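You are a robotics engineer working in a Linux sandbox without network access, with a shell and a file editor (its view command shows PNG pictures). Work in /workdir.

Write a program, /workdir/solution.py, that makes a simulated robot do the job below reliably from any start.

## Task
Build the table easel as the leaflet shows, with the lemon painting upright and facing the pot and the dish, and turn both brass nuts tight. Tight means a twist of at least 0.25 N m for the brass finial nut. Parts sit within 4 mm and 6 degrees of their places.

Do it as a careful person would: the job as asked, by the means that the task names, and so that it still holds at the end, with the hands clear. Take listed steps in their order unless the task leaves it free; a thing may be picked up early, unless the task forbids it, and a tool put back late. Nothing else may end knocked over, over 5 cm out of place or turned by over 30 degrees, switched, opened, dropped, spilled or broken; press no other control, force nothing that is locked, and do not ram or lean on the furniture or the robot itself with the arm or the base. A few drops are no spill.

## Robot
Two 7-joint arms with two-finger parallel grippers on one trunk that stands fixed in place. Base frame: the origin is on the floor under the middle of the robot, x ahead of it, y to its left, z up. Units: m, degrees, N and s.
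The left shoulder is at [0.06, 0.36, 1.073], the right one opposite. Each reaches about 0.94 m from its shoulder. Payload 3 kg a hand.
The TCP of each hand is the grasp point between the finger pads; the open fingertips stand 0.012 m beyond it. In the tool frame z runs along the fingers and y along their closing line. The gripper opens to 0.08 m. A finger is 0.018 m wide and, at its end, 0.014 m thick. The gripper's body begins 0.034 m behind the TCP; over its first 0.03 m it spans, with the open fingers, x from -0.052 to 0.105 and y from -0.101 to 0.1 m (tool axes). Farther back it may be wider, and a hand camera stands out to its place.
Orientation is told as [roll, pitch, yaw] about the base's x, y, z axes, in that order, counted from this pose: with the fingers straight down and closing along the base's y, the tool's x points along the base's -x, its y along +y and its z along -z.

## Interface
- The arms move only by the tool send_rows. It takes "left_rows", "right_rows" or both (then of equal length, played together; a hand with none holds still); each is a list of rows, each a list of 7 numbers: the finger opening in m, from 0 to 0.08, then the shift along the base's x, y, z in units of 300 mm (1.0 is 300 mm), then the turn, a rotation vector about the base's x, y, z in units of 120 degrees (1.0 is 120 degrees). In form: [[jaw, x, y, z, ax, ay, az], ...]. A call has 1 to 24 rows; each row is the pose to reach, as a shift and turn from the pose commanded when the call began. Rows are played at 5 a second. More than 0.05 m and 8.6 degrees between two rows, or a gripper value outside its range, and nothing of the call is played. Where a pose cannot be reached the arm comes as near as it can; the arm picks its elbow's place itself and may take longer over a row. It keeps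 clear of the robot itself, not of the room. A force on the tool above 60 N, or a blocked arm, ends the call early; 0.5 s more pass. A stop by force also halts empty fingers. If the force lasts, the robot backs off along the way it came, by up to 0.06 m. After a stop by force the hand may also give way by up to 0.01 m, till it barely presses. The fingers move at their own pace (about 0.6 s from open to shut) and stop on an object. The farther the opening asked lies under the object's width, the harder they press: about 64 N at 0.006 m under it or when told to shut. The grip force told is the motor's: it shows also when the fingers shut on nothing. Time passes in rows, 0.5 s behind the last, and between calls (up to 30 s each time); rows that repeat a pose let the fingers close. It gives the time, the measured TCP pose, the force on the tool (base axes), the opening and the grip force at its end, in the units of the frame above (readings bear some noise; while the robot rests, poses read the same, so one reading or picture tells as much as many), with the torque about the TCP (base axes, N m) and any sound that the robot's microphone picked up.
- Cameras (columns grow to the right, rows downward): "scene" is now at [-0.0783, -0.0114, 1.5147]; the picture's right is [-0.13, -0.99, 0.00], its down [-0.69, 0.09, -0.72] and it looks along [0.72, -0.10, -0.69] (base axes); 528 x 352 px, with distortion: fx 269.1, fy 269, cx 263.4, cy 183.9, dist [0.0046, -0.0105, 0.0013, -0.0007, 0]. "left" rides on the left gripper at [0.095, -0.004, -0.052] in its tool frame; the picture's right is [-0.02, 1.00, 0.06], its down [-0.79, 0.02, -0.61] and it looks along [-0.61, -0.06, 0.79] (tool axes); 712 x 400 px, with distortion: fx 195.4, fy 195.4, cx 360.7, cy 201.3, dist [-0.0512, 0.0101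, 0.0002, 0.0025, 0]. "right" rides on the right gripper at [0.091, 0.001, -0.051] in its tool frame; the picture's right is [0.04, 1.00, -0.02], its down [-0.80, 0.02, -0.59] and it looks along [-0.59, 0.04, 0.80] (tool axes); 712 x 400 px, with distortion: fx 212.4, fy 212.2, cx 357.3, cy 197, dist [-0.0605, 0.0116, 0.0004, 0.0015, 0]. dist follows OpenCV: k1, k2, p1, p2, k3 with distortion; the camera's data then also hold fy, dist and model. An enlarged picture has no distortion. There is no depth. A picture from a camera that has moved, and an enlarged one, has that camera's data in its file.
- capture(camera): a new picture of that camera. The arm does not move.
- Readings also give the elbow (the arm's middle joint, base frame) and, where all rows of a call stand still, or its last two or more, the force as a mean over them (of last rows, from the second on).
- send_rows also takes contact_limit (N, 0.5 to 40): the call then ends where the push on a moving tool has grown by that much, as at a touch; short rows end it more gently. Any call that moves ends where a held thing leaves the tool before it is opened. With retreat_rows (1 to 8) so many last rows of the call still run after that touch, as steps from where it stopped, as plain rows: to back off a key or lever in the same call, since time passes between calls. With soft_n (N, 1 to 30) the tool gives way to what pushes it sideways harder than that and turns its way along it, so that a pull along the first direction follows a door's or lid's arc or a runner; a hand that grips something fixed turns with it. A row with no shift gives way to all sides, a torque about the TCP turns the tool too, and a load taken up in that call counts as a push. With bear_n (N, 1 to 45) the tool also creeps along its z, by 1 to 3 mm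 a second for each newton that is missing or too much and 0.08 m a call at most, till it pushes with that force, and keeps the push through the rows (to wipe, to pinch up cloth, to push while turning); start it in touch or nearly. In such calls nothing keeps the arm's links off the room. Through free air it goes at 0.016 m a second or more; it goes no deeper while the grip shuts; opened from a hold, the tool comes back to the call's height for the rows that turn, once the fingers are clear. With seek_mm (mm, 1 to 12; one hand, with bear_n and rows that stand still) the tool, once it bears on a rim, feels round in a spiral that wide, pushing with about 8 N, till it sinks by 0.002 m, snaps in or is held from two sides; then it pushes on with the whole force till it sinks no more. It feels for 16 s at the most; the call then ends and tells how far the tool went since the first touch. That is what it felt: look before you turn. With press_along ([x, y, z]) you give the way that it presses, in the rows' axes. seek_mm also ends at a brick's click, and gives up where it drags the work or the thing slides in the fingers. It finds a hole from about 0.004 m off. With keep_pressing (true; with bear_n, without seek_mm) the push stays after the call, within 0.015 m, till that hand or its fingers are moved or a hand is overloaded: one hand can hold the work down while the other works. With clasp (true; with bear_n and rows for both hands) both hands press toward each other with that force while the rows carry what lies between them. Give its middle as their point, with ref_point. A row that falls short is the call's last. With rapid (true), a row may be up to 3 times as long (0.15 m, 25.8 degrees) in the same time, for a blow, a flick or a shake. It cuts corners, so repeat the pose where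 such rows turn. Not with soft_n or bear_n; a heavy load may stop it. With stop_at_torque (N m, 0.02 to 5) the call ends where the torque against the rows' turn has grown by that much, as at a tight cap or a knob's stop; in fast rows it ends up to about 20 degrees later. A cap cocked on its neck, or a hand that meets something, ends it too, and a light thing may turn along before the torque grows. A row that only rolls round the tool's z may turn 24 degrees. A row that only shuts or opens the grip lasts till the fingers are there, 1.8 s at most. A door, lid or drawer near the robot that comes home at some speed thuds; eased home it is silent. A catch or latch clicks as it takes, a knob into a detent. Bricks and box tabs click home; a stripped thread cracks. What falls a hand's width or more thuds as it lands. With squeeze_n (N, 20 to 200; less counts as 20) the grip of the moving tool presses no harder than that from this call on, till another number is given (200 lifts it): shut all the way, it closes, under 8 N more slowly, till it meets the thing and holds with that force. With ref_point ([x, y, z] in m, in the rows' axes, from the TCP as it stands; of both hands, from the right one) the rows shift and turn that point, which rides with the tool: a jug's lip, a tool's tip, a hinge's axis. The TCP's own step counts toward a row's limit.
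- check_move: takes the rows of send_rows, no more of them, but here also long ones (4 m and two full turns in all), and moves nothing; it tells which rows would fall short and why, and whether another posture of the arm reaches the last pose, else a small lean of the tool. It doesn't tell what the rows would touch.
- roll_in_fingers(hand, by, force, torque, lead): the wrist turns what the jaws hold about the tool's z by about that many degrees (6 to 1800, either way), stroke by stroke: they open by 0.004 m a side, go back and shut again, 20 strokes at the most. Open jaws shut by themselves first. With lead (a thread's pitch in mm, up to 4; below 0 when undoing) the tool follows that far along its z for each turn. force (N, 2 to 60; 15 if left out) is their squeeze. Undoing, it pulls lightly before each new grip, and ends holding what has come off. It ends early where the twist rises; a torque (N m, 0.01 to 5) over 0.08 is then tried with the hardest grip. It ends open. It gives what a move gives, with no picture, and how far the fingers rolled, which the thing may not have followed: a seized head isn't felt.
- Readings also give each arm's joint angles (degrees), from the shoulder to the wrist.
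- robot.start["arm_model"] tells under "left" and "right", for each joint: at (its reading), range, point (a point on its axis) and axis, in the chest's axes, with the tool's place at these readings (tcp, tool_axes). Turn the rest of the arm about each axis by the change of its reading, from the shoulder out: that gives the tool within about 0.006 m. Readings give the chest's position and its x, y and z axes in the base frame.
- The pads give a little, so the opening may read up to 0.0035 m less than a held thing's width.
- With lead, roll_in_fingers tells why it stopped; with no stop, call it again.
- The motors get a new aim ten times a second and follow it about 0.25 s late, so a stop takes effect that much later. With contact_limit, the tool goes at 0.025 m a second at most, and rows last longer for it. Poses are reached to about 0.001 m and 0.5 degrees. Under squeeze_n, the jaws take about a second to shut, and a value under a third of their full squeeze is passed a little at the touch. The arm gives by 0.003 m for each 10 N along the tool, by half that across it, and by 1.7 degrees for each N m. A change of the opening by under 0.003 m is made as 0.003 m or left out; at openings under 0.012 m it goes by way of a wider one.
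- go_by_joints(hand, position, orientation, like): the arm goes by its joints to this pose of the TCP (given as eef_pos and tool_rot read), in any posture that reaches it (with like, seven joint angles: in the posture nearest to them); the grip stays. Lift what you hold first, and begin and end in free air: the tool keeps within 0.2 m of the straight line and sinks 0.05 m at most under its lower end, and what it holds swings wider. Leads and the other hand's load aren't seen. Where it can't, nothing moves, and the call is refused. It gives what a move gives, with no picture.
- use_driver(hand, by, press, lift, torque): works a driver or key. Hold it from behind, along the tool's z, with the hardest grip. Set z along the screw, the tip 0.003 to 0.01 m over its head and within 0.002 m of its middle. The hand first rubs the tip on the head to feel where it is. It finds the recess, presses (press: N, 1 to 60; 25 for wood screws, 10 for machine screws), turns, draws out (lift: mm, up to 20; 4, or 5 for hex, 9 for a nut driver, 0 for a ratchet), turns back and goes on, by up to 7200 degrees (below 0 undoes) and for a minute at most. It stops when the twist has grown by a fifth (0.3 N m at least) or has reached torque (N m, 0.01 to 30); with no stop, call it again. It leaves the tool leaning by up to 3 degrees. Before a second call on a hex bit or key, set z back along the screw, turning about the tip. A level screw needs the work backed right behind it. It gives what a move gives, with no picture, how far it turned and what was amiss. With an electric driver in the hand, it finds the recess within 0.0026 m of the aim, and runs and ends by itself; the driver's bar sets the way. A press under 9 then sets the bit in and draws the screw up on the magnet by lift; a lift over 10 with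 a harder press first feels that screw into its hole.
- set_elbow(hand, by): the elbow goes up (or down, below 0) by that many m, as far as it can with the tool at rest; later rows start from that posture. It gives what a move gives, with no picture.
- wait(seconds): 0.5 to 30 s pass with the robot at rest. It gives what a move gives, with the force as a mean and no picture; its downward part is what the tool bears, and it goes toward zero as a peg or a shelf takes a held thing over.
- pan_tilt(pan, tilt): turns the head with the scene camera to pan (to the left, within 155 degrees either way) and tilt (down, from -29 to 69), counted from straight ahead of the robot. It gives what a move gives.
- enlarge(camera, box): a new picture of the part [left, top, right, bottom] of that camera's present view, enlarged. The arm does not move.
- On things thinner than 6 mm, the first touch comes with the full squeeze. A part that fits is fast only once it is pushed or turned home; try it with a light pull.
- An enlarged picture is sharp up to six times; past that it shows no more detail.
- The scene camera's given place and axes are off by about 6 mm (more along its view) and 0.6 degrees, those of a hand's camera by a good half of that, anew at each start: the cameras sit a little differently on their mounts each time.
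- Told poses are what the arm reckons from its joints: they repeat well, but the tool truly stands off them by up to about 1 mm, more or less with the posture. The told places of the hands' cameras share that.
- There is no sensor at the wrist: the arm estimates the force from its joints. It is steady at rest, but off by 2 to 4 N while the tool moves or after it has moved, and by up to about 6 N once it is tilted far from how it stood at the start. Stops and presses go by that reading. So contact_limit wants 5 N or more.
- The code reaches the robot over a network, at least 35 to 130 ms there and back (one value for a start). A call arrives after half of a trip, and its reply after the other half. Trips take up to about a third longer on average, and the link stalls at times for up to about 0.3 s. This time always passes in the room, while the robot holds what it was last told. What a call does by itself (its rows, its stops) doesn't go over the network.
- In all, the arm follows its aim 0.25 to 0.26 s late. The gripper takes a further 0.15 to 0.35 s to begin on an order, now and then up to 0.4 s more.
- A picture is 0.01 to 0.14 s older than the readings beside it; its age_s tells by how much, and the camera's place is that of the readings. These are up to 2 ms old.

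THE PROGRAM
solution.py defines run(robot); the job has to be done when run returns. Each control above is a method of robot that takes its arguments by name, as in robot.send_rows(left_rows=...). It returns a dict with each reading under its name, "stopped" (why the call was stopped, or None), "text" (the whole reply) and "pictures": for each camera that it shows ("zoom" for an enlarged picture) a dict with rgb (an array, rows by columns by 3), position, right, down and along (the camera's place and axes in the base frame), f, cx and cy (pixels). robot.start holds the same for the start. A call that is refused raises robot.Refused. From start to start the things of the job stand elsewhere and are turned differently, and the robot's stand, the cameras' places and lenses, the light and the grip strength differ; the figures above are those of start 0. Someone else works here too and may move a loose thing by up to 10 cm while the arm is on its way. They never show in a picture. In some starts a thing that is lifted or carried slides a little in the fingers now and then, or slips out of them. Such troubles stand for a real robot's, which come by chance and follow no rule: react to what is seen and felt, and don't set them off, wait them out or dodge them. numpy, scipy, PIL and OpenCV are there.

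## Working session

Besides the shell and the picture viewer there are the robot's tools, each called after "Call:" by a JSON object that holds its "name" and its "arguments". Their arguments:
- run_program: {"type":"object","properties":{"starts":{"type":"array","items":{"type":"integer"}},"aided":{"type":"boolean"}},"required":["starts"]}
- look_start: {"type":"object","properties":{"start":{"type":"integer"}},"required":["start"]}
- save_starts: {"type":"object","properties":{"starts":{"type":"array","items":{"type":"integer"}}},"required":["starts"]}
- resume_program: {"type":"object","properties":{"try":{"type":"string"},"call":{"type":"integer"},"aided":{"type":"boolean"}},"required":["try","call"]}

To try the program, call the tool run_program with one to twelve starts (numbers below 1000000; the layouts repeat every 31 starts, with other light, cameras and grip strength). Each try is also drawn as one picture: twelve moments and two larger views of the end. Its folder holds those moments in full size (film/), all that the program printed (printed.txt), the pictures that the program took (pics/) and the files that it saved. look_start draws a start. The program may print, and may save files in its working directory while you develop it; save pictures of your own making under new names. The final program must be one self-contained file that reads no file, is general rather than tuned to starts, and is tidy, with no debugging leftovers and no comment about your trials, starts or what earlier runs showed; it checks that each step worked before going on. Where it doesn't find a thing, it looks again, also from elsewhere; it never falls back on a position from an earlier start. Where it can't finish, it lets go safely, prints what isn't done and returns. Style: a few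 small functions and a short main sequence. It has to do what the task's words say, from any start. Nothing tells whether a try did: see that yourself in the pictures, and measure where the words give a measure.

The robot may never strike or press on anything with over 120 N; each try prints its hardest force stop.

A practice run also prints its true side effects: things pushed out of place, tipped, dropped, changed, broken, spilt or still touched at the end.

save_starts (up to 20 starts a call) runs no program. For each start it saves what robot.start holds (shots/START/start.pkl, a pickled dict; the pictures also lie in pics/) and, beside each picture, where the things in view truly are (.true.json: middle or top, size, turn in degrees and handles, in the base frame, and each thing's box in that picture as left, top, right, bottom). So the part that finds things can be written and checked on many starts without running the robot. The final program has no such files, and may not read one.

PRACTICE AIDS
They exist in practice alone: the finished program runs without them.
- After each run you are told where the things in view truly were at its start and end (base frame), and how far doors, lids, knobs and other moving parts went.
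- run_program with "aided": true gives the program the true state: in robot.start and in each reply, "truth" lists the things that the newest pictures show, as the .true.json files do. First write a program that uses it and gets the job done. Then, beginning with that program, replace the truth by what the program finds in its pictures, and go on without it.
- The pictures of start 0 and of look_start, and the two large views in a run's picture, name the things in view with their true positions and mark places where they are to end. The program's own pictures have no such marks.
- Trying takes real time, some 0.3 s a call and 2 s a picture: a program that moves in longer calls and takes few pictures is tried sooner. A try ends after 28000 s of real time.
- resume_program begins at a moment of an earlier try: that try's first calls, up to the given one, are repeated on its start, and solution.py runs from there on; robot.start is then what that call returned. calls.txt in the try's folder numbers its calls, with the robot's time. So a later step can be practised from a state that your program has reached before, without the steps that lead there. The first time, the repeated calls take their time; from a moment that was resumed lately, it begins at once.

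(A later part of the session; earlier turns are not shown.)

Call:
{"name": "run_program", "arguments": {"starts": [105,106,107,108,109,110,111,112,113,114], "aided": true}}

```text
start 105: the program ran to its end; ended at 24 s after 23 calls; force stops 0; side effects: none; picture: runs/013_start105/film.png
truly, at the start (base frame, m): easel base middle [0.814, 0.089, 0.745], turned -69.0 degrees; easel upright middle [0.817, -0.103, 0.843], turned 172.0 degrees; easel brace middle [0.762, -0.095, 0.776], turned -97.0 degrees; ledge peg middle [0.604, -0.042, 0.737], turned -59.0 degrees; easel upright middle [0.81, -0.156, 0.843], turned 83.0 degrees; easel brace middle [0.755, -0.149, 0.776], turned -97.0 degrees; ledge peg middle [0.675, -0.124, 0.737], turned -69.0 degrees; easel ledge middle [0.762, 0.267, 0.74], turned 15.0 degrees; lemon painting middle [0.585, 0.288, 0.779], turned 116.0 degrees; dark clamp bar middle [0.723, 0.37, 0.74], turned -12.0 degrees; easel head rail middle [0.706, 0.474, 0.739], turned 28.0 degrees; blue water pot middle [0.714, -0.247, 0.752], turned -4.0 degrees; white paint dish middle [0.808, -0.28, 0.741], turned 18.0 degrees; brass finial nut middle [0.606, -0.147, 0.739], turned -65.0 degrees; brass finial nut middle [0.596, -0.186, 0.739], turned -98.0 degrees; slotted block middle [0.585, 0.288, 0.742], turned -64.0 degrees
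truly, at the end (base frame, m): easel base middle [0.814, 0.089, 0.745], turned -69.0 degrees; easel upright middle [0.817, -0.103, 0.843], turned 172.0 degrees; easel brace middle [0.762, -0.095, 0.776], turned -97.0 degrees; ledge peg middle [0.604, -0.042, 0.737], turned -59.0 degrees; easel upright middle [0.81, -0.156, 0.843], turned 83.0 degrees; easel brace middle [0.755, -0.149, 0.776], turned -97.0 degrees; ledge peg middle [0.675, -0.124, 0.737], turned -69.0 degrees; easel ledge middle [0.762, 0.267, 0.74], turned 15.0 degrees; lemon painting middle [0.585, 0.288, 0.779], turned 116.0 degrees; dark clamp bar middle [0.723, 0.37, 0.74], turned -12.0 degrees; easel head rail middle [0.706, 0.474, 0.739], turned 28.0 degrees; blue water pot middle [0.714, -0.247, 0.752], turned -4.0 degrees; white paint dish middle [0.808, -0.28, 0.741], turned 18.0 degrees; brass finial nut middle [0.606, -0.147, 0.739], turned -65.0 degrees; brass finial nut middle [0.596, -0.186, 0.739], turned -98.0 degrees

start 106: the program ran to its end; ended at 25 s after 23 calls; force stops 0; side effects: none; picture: runs/013_start106/film.png
truly, at the start (base frame, m): easel base middle [0.767, -0.083, 0.749], turned -95.0 degrees; easel upright middle [0.885, -0.239, 0.848], turned 86.0 degrees; easel brace middle [0.829, -0.236, 0.781], turned -94.0 degrees; ledge peg middle [0.575, -0.355, 0.741], turned -166.0 degrees; easel upright middle [0.882, -0.294, 0.848], turned 86.0 degrees; easel brace middle [0.825, -0.29, 0.781], turned -94.0 degrees; ledge peg middle [0.607, -0.228, 0.741], turned -66.0 degrees; easel ledge middle [0.82, 0.182, 0.745], turned 7.0 degrees; lemon painting middle [0.623, 0.232, 0.784], turned 87.0 degrees; dark clamp bar middle [0.74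, 0.084, 0.744], turned -13.0 degrees; easel head rail middle [0.781, 0.261, 0.743], turned -1.0 degrees; blue water pot middle [0.696, -0.297, 0.756], turned -25.0 degrees; white paint dish middle [0.835, -0.39, 0.746], turned 14.0 degrees; brass finial nut middle [0.68, -0.212, 0.743], turned -125.0 degrees; brass finial nut middle [0.609, -0.295, 0.743], turned -92.0 degrees; slotted block middle [0.623, 0.232, 0.747], turned -93.0 degrees
truly, at the end (base frame, m): easel base middle [0.767, -0.083, 0.749], turned -95.0 degrees; easel upright middle [0.885, -0.239, 0.848], turned 86.0 degrees; easel brace middle [0.829, -0.236, 0.781], turned -94.0 degrees; ledge peg middle [0.575, -0.355, 0.741], turned -166.0 degrees; easel upright middle [0.882, -0.294, 0.848], turned 86.0 degrees; easel brace middle [0.825, -0.29, 0.781], turned -94.0 degrees; ledge peg middle [0.607, -0.228, 0.741], turned -66.0 degrees; easel ledge middle [0.82, 0.182, 0.745], turned 7.0 degrees; lemon painting middle [0.623, 0.232, 0.784], turned 87.0 degrees; dark clamp bar middle [0.74, 0.084, 0.744], turned -13.0 degrees; easel head rail middle [0.781, 0.261, 0.743], turned -1.0 degrees; blue water pot middle [0.696, -0.297, 0.756], turned -25.0 degrees; white paint dish middle [0.835, -0.39, 0.746], turned 14.0 degrees; brass finial nut middle [0.68, -0.212, 0.743], turned -125.0 degrees; brass finial nut middle [0.609, -0.295, 0.743], turned -92.0 degrees

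start 107: the program ran to its end; ended at 25 s after 23 calls; force stops 0; side effects: none; picture: runs/013_start107/film.png
truly, at the start (base frame, m): easel base middle [0.782, 0.081, 0.76], turned -101.0 degrees; easel upright middle [0.827, -0.089, 0.859], turned 74.0 degrees; easel brace middle [0.773, -0.073, 0.792], turned -106.0 degrees; ledge peg middle [0.597, 0.008, 0.752], turned -129.0 degrees; easel upright middle [0.812, -0.141, 0.859], turned 74.0 degrees; easel brace middle [0.758, -0.125, 0.792], turned -106.0 degrees; ledge peg middle [0.574, -0.06, 0.752], turned -141.0 degrees; easel ledge middle [0.761, 0.319, 0.755], turned 172.0 degrees; lemon painting middle [0.568, 0.26, 0.794], turned 85.0 degrees; dark clamp bar middle [0.742, 0.257, 0.755], turned -180.0 degrees; easel head rail middle [0.676, 0.416, 0.754], turned 31.0 degrees; blue water pot middle [0.676, -0.222, 0.767], turned 9.0 degrees; white paint dish middle [0.822, -0.294, 0.756], turned 6.0 degrees; brass finial nut middle [0.604, -0.247, 0.754], turned -57.0 degrees; brass finial nut middle [0.607, -0.157, 0.754], turned -71.0 degrees; slotted block middle [0.568, 0.26, 0.757], turned -95.0 degrees
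truly, at the end (base frame, m): easel base middle [0.782, 0.081, 0.76], turned -101.0 degrees; easel upright middle [0.827, -0.089, 0.859], turned 74.0 degrees; easel brace middle [0.773, -0.073, 0.792], turned -106.0 degrees; ledge peg middle [0.597, 0.008, 0.752], turned -129.0 degrees; easel upright middle [0.812, -0.141, 0.859], turned 74.0 degrees; easel brace middle [0.758, -0.125, 0.792], turned -106.0 degrees; ledge peg middle [0.574, -0.06, 0.752], turned -141.0 degrees; easel ledge middle [0.761, 0.319, 0.755], turned 172.0 degrees; lemon painting middle [0.568, 0.26, 0.794], turned 85.0 degrees; dark clamp bar middle [0.742, 0.257, 0.755], turned -180.0 degrees; easel head rail middle [0.676, 0.416, 0.754], turned 31.0 degrees; blue water pot middle [0.676, -0.222, 0.767], turned 9.0 degrees; white paint dish middle [0.822, -0.294, 0.756], turned 6.0 degrees; brass finial nut middle [0.604, -0.247, 0.754], turned -57.0 degrees; brass finial nut middle [0.607, -0.157, 0.754], turned -71.0 degrees

start 108: the program ran to its end; ended at 24 s after 23 calls; force stops 0; side effects: none; picture: runs/013_start108/film.png
truly, at the start (base frame, m): easel base middle [0.743, -0.064, 0.745], turned -95.0 degrees; easel upright middle [0.771, -0.252, 0.844], turned 61.0 degrees; easel brace middle [0.721, -0.225, 0.776], turned -119.0 degrees; ledge peg middle [0.576, -0.117, 0.736], turned -105.0 degrees; easel upright middle [0.744, -0.3, 0.844], turned 61.0 degrees; easel brace middle [0.694, -0.273, 0.776], turned -119.0 degrees; ledge peg middle [0.862, -0.332, 0.736], turned 5.0 degrees; easel ledge middle [0.799, 0.107, 0.74], turned -1.0 degrees; lemon painting middle [0.653, 0.194, 0.779], turned 114.0 degrees; dark clamp bar middle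 [0.797, 0.194, 0.739], turned -12.0 degrees; easel head rail middle [0.785, 0.288, 0.738], turned -19.0 degrees; blue water pot middle [0.696, -0.351, 0.752], turned -29.0 degrees; white paint dish middle [0.571, -0.385, 0.741], turned 41.0 degrees; brass finial nut middle [0.535, -0.246, 0.738], turned -78.0 degrees; brass finial nut middle [0.59, -0.222, 0.738], turned -75.0 degrees; parts block middle [0.728, -0.26, 0.747], turned -119.0 degrees
truly, at the end (base frame, m): easel base middle [0.743, -0.064, 0.745], turned -95.0 degrees; easel upright middle [0.771, -0.252, 0.844], turned 61.0 degrees; easel brace middle [0.721, -0.225, 0.776], turned -119.0 degrees; ledge peg middle [0.576, -0.117, 0.736], turned -105.0 degrees; easel upright middle [0.744, -0.3, 0.844], turned 61.0 degrees; easel brace middle [0.694, -0.273, 0.776], turned -119.0 degrees; ledge peg middle [0.862, -0.332, 0.736], turned 5.0 degrees; easel ledge middle [0.799, 0.107, 0.74], turned -1.0 degrees; lemon painting middle [0.653, 0.194, 0.779], turned 114.0 degrees; dark clamp bar middle [0.797, 0.194, 0.739], turned -12.0 degrees; easel head rail middle [0.785, 0.288, 0.738], turned -19.0 degrees; blue water pot middle [0.696, -0.351, 0.752], turned -29.0 degrees; white paint dish middle [0.571, -0.385, 0.741], turned 41.0 degrees; brass finial nut middle [0.535, -0.246, 0.738], turned -78.0 degrees; brass finial nut middle [0.59, -0.222, 0.738], turned -75.0 degrees

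start 109: the program ran to its end; ended at 23 s after 23 calls; force stops 0; side effects: none; picture: runs/013_start109/film.png
truly, at the start (base frame, m): easel base middle [0.741, -0.103, 0.742], turned -115.0 degrees; easel upright middle [0.811, -0.299, 0.837], turned 169.0 degrees; easel brace middle [0.758, -0.291, 0.772], turned -99.0 degrees; ledge peg middle [0.595, -0.099, 0.734], turned -140.0 degrees; easel upright middle [0.803, -0.351, 0.837], turned 81.0 degrees; easel brace middle [0.75, -0.342, 0.772], turned -99.0 degrees; ledge peg middle [0.56, -0.313, 0.734], turned -6.0 degrees; easel ledge middle [0.777, 0.08, 0.738], turned -8.0 degrees; lemon painting middle [0.631, 0.183, 0.775], turned 68.0 degrees; dark clamp bar middle [0.842, 0.128, 0.737], turned -15.0 degrees; easel head rail middle [0.791, 0.222, 0.736], turned 8.0 degrees; blue water pot middle [0.652, -0.344, 0.749], turned -15.0 degrees; white paint dish middle [0.571, -0.177, 0.739], turned 6.0 degrees; brass finial nut middle [0.881, -0.337, 0.736], turned -105.0 degrees; brass finial nut middle [0.579, -0.361, 0.736], turned -107.0 degrees; slotted block middle [0.631, 0.183, 0.74], turned -112.0 degrees
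truly, at the end (base frame, m): easel base middle [0.741, -0.103, 0.742], turned -115.0 degrees; easel upright middle [0.811, -0.299, 0.837], turned 169.0 degrees; easel brace middle [0.758, -0.291, 0.772], turned -99.0 degrees; ledge peg middle [0.595, -0.099, 0.734], turned -140.0 degrees; easel upright middle [0.803, -0.351, 0.837], turned 81.0 degrees; easel brace middle [0.75, -0.342, 0.772], turned -99.0 degrees; ledge peg middle [0.56, -0.313, 0.734], turned -6.0 degrees; easel ledge middle [0.777, 0.08, 0.738], turned -8.0 degrees; lemon painting middle [0.631, 0.183, 0.775], turned 68.0 degrees; dark clamp bar middle [0.842, 0.128, 0.737], turned -15.0 degrees; easel head rail middle [0.791, 0.222, 0.736], turned 8.0 degrees; blue water pot middle [0.652, -0.344, 0.749], turned -15.0 degrees; white paint dish middle [0.571, -0.177, 0.739], turned 6.0 degrees; brass finial nut middle [0.881, -0.337, 0.736], turned -105.0 degrees; brass finial nut middle [0.579, -0.361, 0.736], turned -107.0 degrees

start 110: the program ran to its end; ended at 26 s after 23 calls; force stops 0; side effects: none; picture: runs/013_start110/film.png
truly, at the start (base frame, m): easel base middle [0.768, -0.022, 0.761], turned -106.0 degrees; easel upright middle [0.814, -0.233, 0.86], turned 89.0 degrees; easel brace middle [0.757, -0.231, 0.792], turned -91.0 degrees; ledge peg middle [0.652, -0.403, 0.752], turned 24.0 degrees; easel upright middle [0.813, -0.287, 0.86], turned 89.0 degrees; easel brace middle [0.756, -0.286, 0.792], turned -91.0 degrees; ledge peg middle [0.668, -0.181, 0.752], turned -110.0 degrees; easel ledge middle [0.793, 0.135, 0.756], turned -15.0 degrees; lemon painting middle [0.633, 0.224, 0.795], turned 91.0 degrees; dark clamp bar middle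 [0.828, 0.197, 0.755], turned -26.0 degrees; easel head rail middle [0.785, 0.281, 0.754], turned -5.0 degrees; blue water pot middle [0.685, -0.358, 0.768], turned -20.0 degrees; white paint dish middle [0.831, -0.367, 0.757], turned -30.0 degrees; brass finial nut middle [0.568, -0.339, 0.754], turned -106.0 degrees; brass finial nut middle [0.615, -0.116, 0.754], turned -64.0 degrees; slotted block middle [0.633, 0.224, 0.758], turned -89.0 degrees
truly, at the end (base frame, m): easel base middle [0.768, -0.022, 0.761], turned -106.0 degrees; easel upright middle [0.814, -0.233, 0.86], turned 89.0 degrees; easel brace middle [0.757, -0.231, 0.792], turned -91.0 degrees; ledge peg middle [0.652, -0.403, 0.752], turned 24.0 degrees; easel upright middle [0.813, -0.287, 0.86], turned 89.0 degrees; easel brace middle [0.756, -0.286, 0.792], turned -91.0 degrees; ledge peg middle [0.668, -0.181, 0.752], turned -110.0 degrees; easel ledge middle [0.793, 0.135, 0.756], turned -15.0 degrees; lemon painting middle [0.633, 0.224, 0.795], turned 91.0 degrees; dark clamp bar middle [0.828, 0.197, 0.755], turned -26.0 degrees; easel head rail middle [0.785, 0.281, 0.754], turned -5.0 degrees; blue water pot middle [0.685, -0.358, 0.768], turned -20.0 degrees; white paint dish middle [0.831, -0.367, 0.757], turned -30.0 degrees; brass finial nut middle [0.568, -0.339, 0.754], turned -106.0 degrees; brass finial nut middle [0.615, -0.116, 0.754], turned -64.0 degrees

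start 111: the program ran to its end; ended at 26 s after 23 calls; force stops 0; side effects: none; picture: runs/013_start111/film.png
truly, at the start (base frame, m): easel base middle [0.73, 0.016, 0.743], turned -79.0 degrees; easel upright middle [0.888, -0.171, 0.84], turned 92.0 degrees; easel brace middle [0.832, -0.173, 0.773], turned -88.0 degrees; ledge peg middle [0.732, -0.138, 0.734], turned -89.0 degrees; easel upright middle [0.89, -0.224, 0.84], turned 92.0 degrees; easel brace middle [0.834, -0.227, 0.773], turned -88.0 degrees; ledge peg middle [0.601, -0.258, 0.734], turned 171.0 degrees; easel ledge middle [0.772, 0.272, 0.738], turned -179.0 degrees; lemon painting middle [0.613, 0.334, 0.776], turned 76.0 degrees; dark clamp bar middle [0.765, 0.175, 0.737], turned 166.0 degrees; easel head rail middle [0.785, 0.332, 0.736], turned -2.0 degrees; blue water pot middle [0.746, -0.245, 0.749], turned 14.0 degrees; white paint dish middle [0.82, -0.307, 0.739], turned -12.0 degrees; brass finial nut middle [0.598, -0.17, 0.736], turned -112.0 degrees; brass finial nut middle [0.659, -0.309, 0.736], turned -110.0 degrees; slotted block middle [0.613, 0.334, 0.74], turned -104.0 degrees
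truly, at the end (base frame, m): easel base middle [0.73, 0.016, 0.743], turned -79.0 degrees; easel upright middle [0.888, -0.171, 0.84], turned 92.0 degrees; easel brace middle [0.832, -0.173, 0.773], turned -88.0 degrees; ledge peg middle [0.732, -0.138, 0.734], turned -89.0 degrees; easel upright middle [0.89, -0.224, 0.84], turned 92.0 degrees; easel brace middle [0.834, -0.227, 0.773], turned -88.0 degrees; ledge peg middle [0.601, -0.258, 0.734], turned 171.0 degrees; easel ledge middle [0.772, 0.272, 0.738], turned -179.0 degrees; lemon painting middle [0.613, 0.334, 0.776], turned 76.0 degrees; dark clamp bar middle [0.765, 0.175, 0.737], turned 166.0 degrees; easel head rail middle [0.785, 0.332, 0.736], turned -2.0 degrees; blue water pot middle [0.746, -0.245, 0.749], turned 14.0 degrees; white paint dish middle [0.82, -0.307, 0.739], turned -12.0 degrees; brass finial nut middle [0.598, -0.17, 0.736], turned -112.0 degrees; brass finial nut middle [0.659, -0.309, 0.736], turned -110.0 degrees

start 112: the program ran to its end; ended at 24 s after 23 calls; force stops 0; side effects: none; picture: runs/013_start112/film.png
truly, at the start (base frame, m): easel base middle [0.769, 0.075, 0.744], turned -67.0 degrees; easel upright middle [0.897, -0.098, 0.841], turned 84.0 degrees; easel brace middle [0.842, -0.092, 0.775], turned -96.0 degrees; ledge peg middle [0.611, -0.235, 0.736], turned -39.0 degrees; easel upright middle [0.892, -0.151, 0.841], turned 84.0 degrees; easel brace middle [0.836, -0.145, 0.775], turned -96.0 degrees; ledge peg middle [0.696, -0.112, 0.736], turned -80.0 degrees; easel ledge middle [0.795, 0.304, 0.739], turned 4.0 degrees; lemon painting middle [0.611, 0.389, 0.778], turned -62.0 degrees; dark clamp bar middle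 [0.695, 0.221, 0.739], turned 14.0 degrees; easel head rail middle [0.782, 0.418, 0.738], turned 37.0 degrees; blue water pot middle [0.718, -0.194, 0.751], turned 4.0 degrees; white paint dish middle [0.814, -0.228, 0.74], turned 15.0 degrees; brass finial nut middle [0.651, -0.18, 0.738], turned -110.0 degrees; brass finial nut middle [0.586, 0.02, 0.738], turned -137.0 degrees; slotted block middle [0.611, 0.389, 0.741], turned -62.0 degrees
truly, at the end (base frame, m): easel base middle [0.769, 0.075, 0.744], turned -67.0 degrees; easel upright middle [0.897, -0.098, 0.841], turned 84.0 degrees; easel brace middle [0.842, -0.092, 0.775], turned -96.0 degrees; ledge peg middle [0.611, -0.235, 0.736], turned -39.0 degrees; easel upright middle [0.892, -0.151, 0.841], turned 84.0 degrees; easel brace middle [0.836, -0.145, 0.775], turned -96.0 degrees; ledge peg middle [0.696, -0.112, 0.736], turned -80.0 degrees; easel ledge middle [0.795, 0.304, 0.739], turned 4.0 degrees; lemon painting middle [0.611, 0.389, 0.778], turned -62.0 degrees; dark clamp bar middle [0.695, 0.221, 0.739], turned 14.0 degrees; easel head rail middle [0.782, 0.418, 0.738], turned 37.0 degrees; blue water pot middle [0.718, -0.194, 0.751], turned 4.0 degrees; white paint dish middle [0.814, -0.228, 0.74], turned 15.0 degrees; brass finial nut middle [0.651, -0.18, 0.738], turned -110.0 degrees; brass finial nut middle [0.586, 0.02, 0.738], turned -137.0 degrees

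start 113: the program ran to its end; ended at 23 s after 23 calls; force stops 0; side effects: none; picture: runs/013_start113/film.png
truly, at the start (base frame, m): easel base middle [0.773, 0.061, 0.748], turned -88.0 degrees; easel upright middle [0.854, -0.105, 0.849], turned 96.0 degrees; easel brace middle [0.796, -0.111, 0.78], turned -84.0 degrees; ledge peg middle [0.722, -0.312, 0.74], turned -22.0 degrees; easel upright middle [0.86, -0.16, 0.849], turned 96.0 degrees; easel brace middle [0.803, -0.167, 0.78], turned -84.0 degrees; ledge peg middle [0.593, -0.162, 0.74], turned -86.0 degrees; easel ledge middle [0.757, 0.308, 0.743], turned -166.0 degrees; lemon painting middle [0.6, 0.355, 0.783], turned -76.0 degrees; dark clamp bar middle [0.725, 0.221, 0.743], turned -179.0 degrees; easel head rail middle [0.765, 0.387, 0.742], turned 4.0 degrees; blue water pot middle [0.687, -0.246, 0.755], turned -1.0 degrees; white paint dish middle [0.914, -0.244, 0.744], turned -43.0 degrees; brass finial nut middle [0.613, -0.224, 0.742], turned -75.0 degrees; brass finial nut middle [0.644, -0.11, 0.742], turned -119.0 degrees; slotted block middle [0.6, 0.355, 0.745], turned -76.0 degrees
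truly, at the end (base frame, m): easel base middle [0.773, 0.061, 0.748], turned -88.0 degrees; easel upright middle [0.854, -0.105, 0.849], turned 96.0 degrees; easel brace middle [0.796, -0.111, 0.78], turned -84.0 degrees; ledge peg middle [0.722, -0.312, 0.74], turned -22.0 degrees; easel upright middle [0.86, -0.16, 0.849], turned 96.0 degrees; easel brace middle [0.803, -0.167, 0.78], turned -84.0 degrees; ledge peg middle [0.593, -0.162, 0.74], turned -86.0 degrees; easel ledge middle [0.757, 0.308, 0.743], turned -166.0 degrees; lemon painting middle [0.6, 0.355, 0.783], turned -76.0 degrees; dark clamp bar middle [0.725, 0.221, 0.743], turned -179.0 degrees; easel head rail middle [0.765, 0.387, 0.742], turned 4.0 degrees; blue water pot middle [0.687, -0.246, 0.755], turned -1.0 degrees; white paint dish middle [0.914, -0.244, 0.744], turned -43.0 degrees; brass finial nut middle [0.613, -0.224, 0.742], turned -75.0 degrees; brass finial nut middle [0.644, -0.11, 0.742], turned -119.0 degrees

start 114: the program ran to its end; ended at 25 s after 23 calls; force stops 0; side effects: none; picture: runs/013_start114/film.png
truly, at the start (base frame, m): easel base middle [0.685, -0.069, 0.751], turned -98.0 degrees; easel upright middle [0.844, -0.272, 0.845], turned 73.0 degrees; easel brace middle [0.792, -0.256, 0.781], turned -107.0 degrees; ledge peg middle [0.695, -0.254, 0.743], turned -116.0 degrees; easel upright middle [0.828, -0.322, 0.845], turned 72.0 degrees; easel brace middle [0.777, -0.306, 0.781], turned -107.0 degrees; ledge peg middle [0.532, -0.246, 0.743], turned -18.0 degrees; easel ledge middle [0.755, 0.105, 0.746], turned -17.0 degrees; lemon painting middle [0.644, 0.257, 0.783], turned 70.0 degrees; dark clamp bar middle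 [0.788, 0.152, 0.746], turned -15.0 degrees; easel head rail middle [0.791, 0.213, 0.745], turned -19.0 degrees; blue water pot middle [0.663, -0.328, 0.757], turned 0.0 degrees; white paint dish middle [0.77, -0.445, 0.747], turned -25.0 degrees; brass finial nut middle [0.594, -0.206, 0.745], turned -56.0 degrees; brass finial nut middle [0.585, -0.307, 0.745], turned -105.0 degrees; slotted block middle [0.644, 0.257, 0.748], turned -110.0 degrees
truly, at the end (base frame, m): easel base middle [0.685, -0.069, 0.751], turned -98.0 degrees; easel upright middle [0.844, -0.272, 0.845], turned 73.0 degrees; easel brace middle [0.792, -0.256, 0.781], turned -107.0 degrees; ledge peg middle [0.695, -0.254, 0.743], turned -116.0 degrees; easel upright middle [0.828, -0.322, 0.845], turned 72.0 degrees; easel brace middle [0.777, -0.306, 0.781], turned -107.0 degrees; ledge peg middle [0.532, -0.246, 0.743], turned -18.0 degrees; easel ledge middle [0.755, 0.105, 0.746], turned -17.0 degrees; lemon painting middle [0.644, 0.257, 0.783], turned 70.0 degrees; dark clamp bar middle [0.788, 0.152, 0.746], turned -15.0 degrees; easel head rail middle [0.791, 0.213, 0.745], turned -19.0 degrees; blue water pot middle [0.663, -0.328, 0.757], turned 0.0 degrees; white paint dish middle [0.77, -0.445, 0.747], turned -25.0 degrees; brass finial nut middle [0.594, -0.206, 0.745], turned -56.0 degrees; brass finial nut middle [0.585, -0.307, 0.745], turned -105.0 degrees
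```

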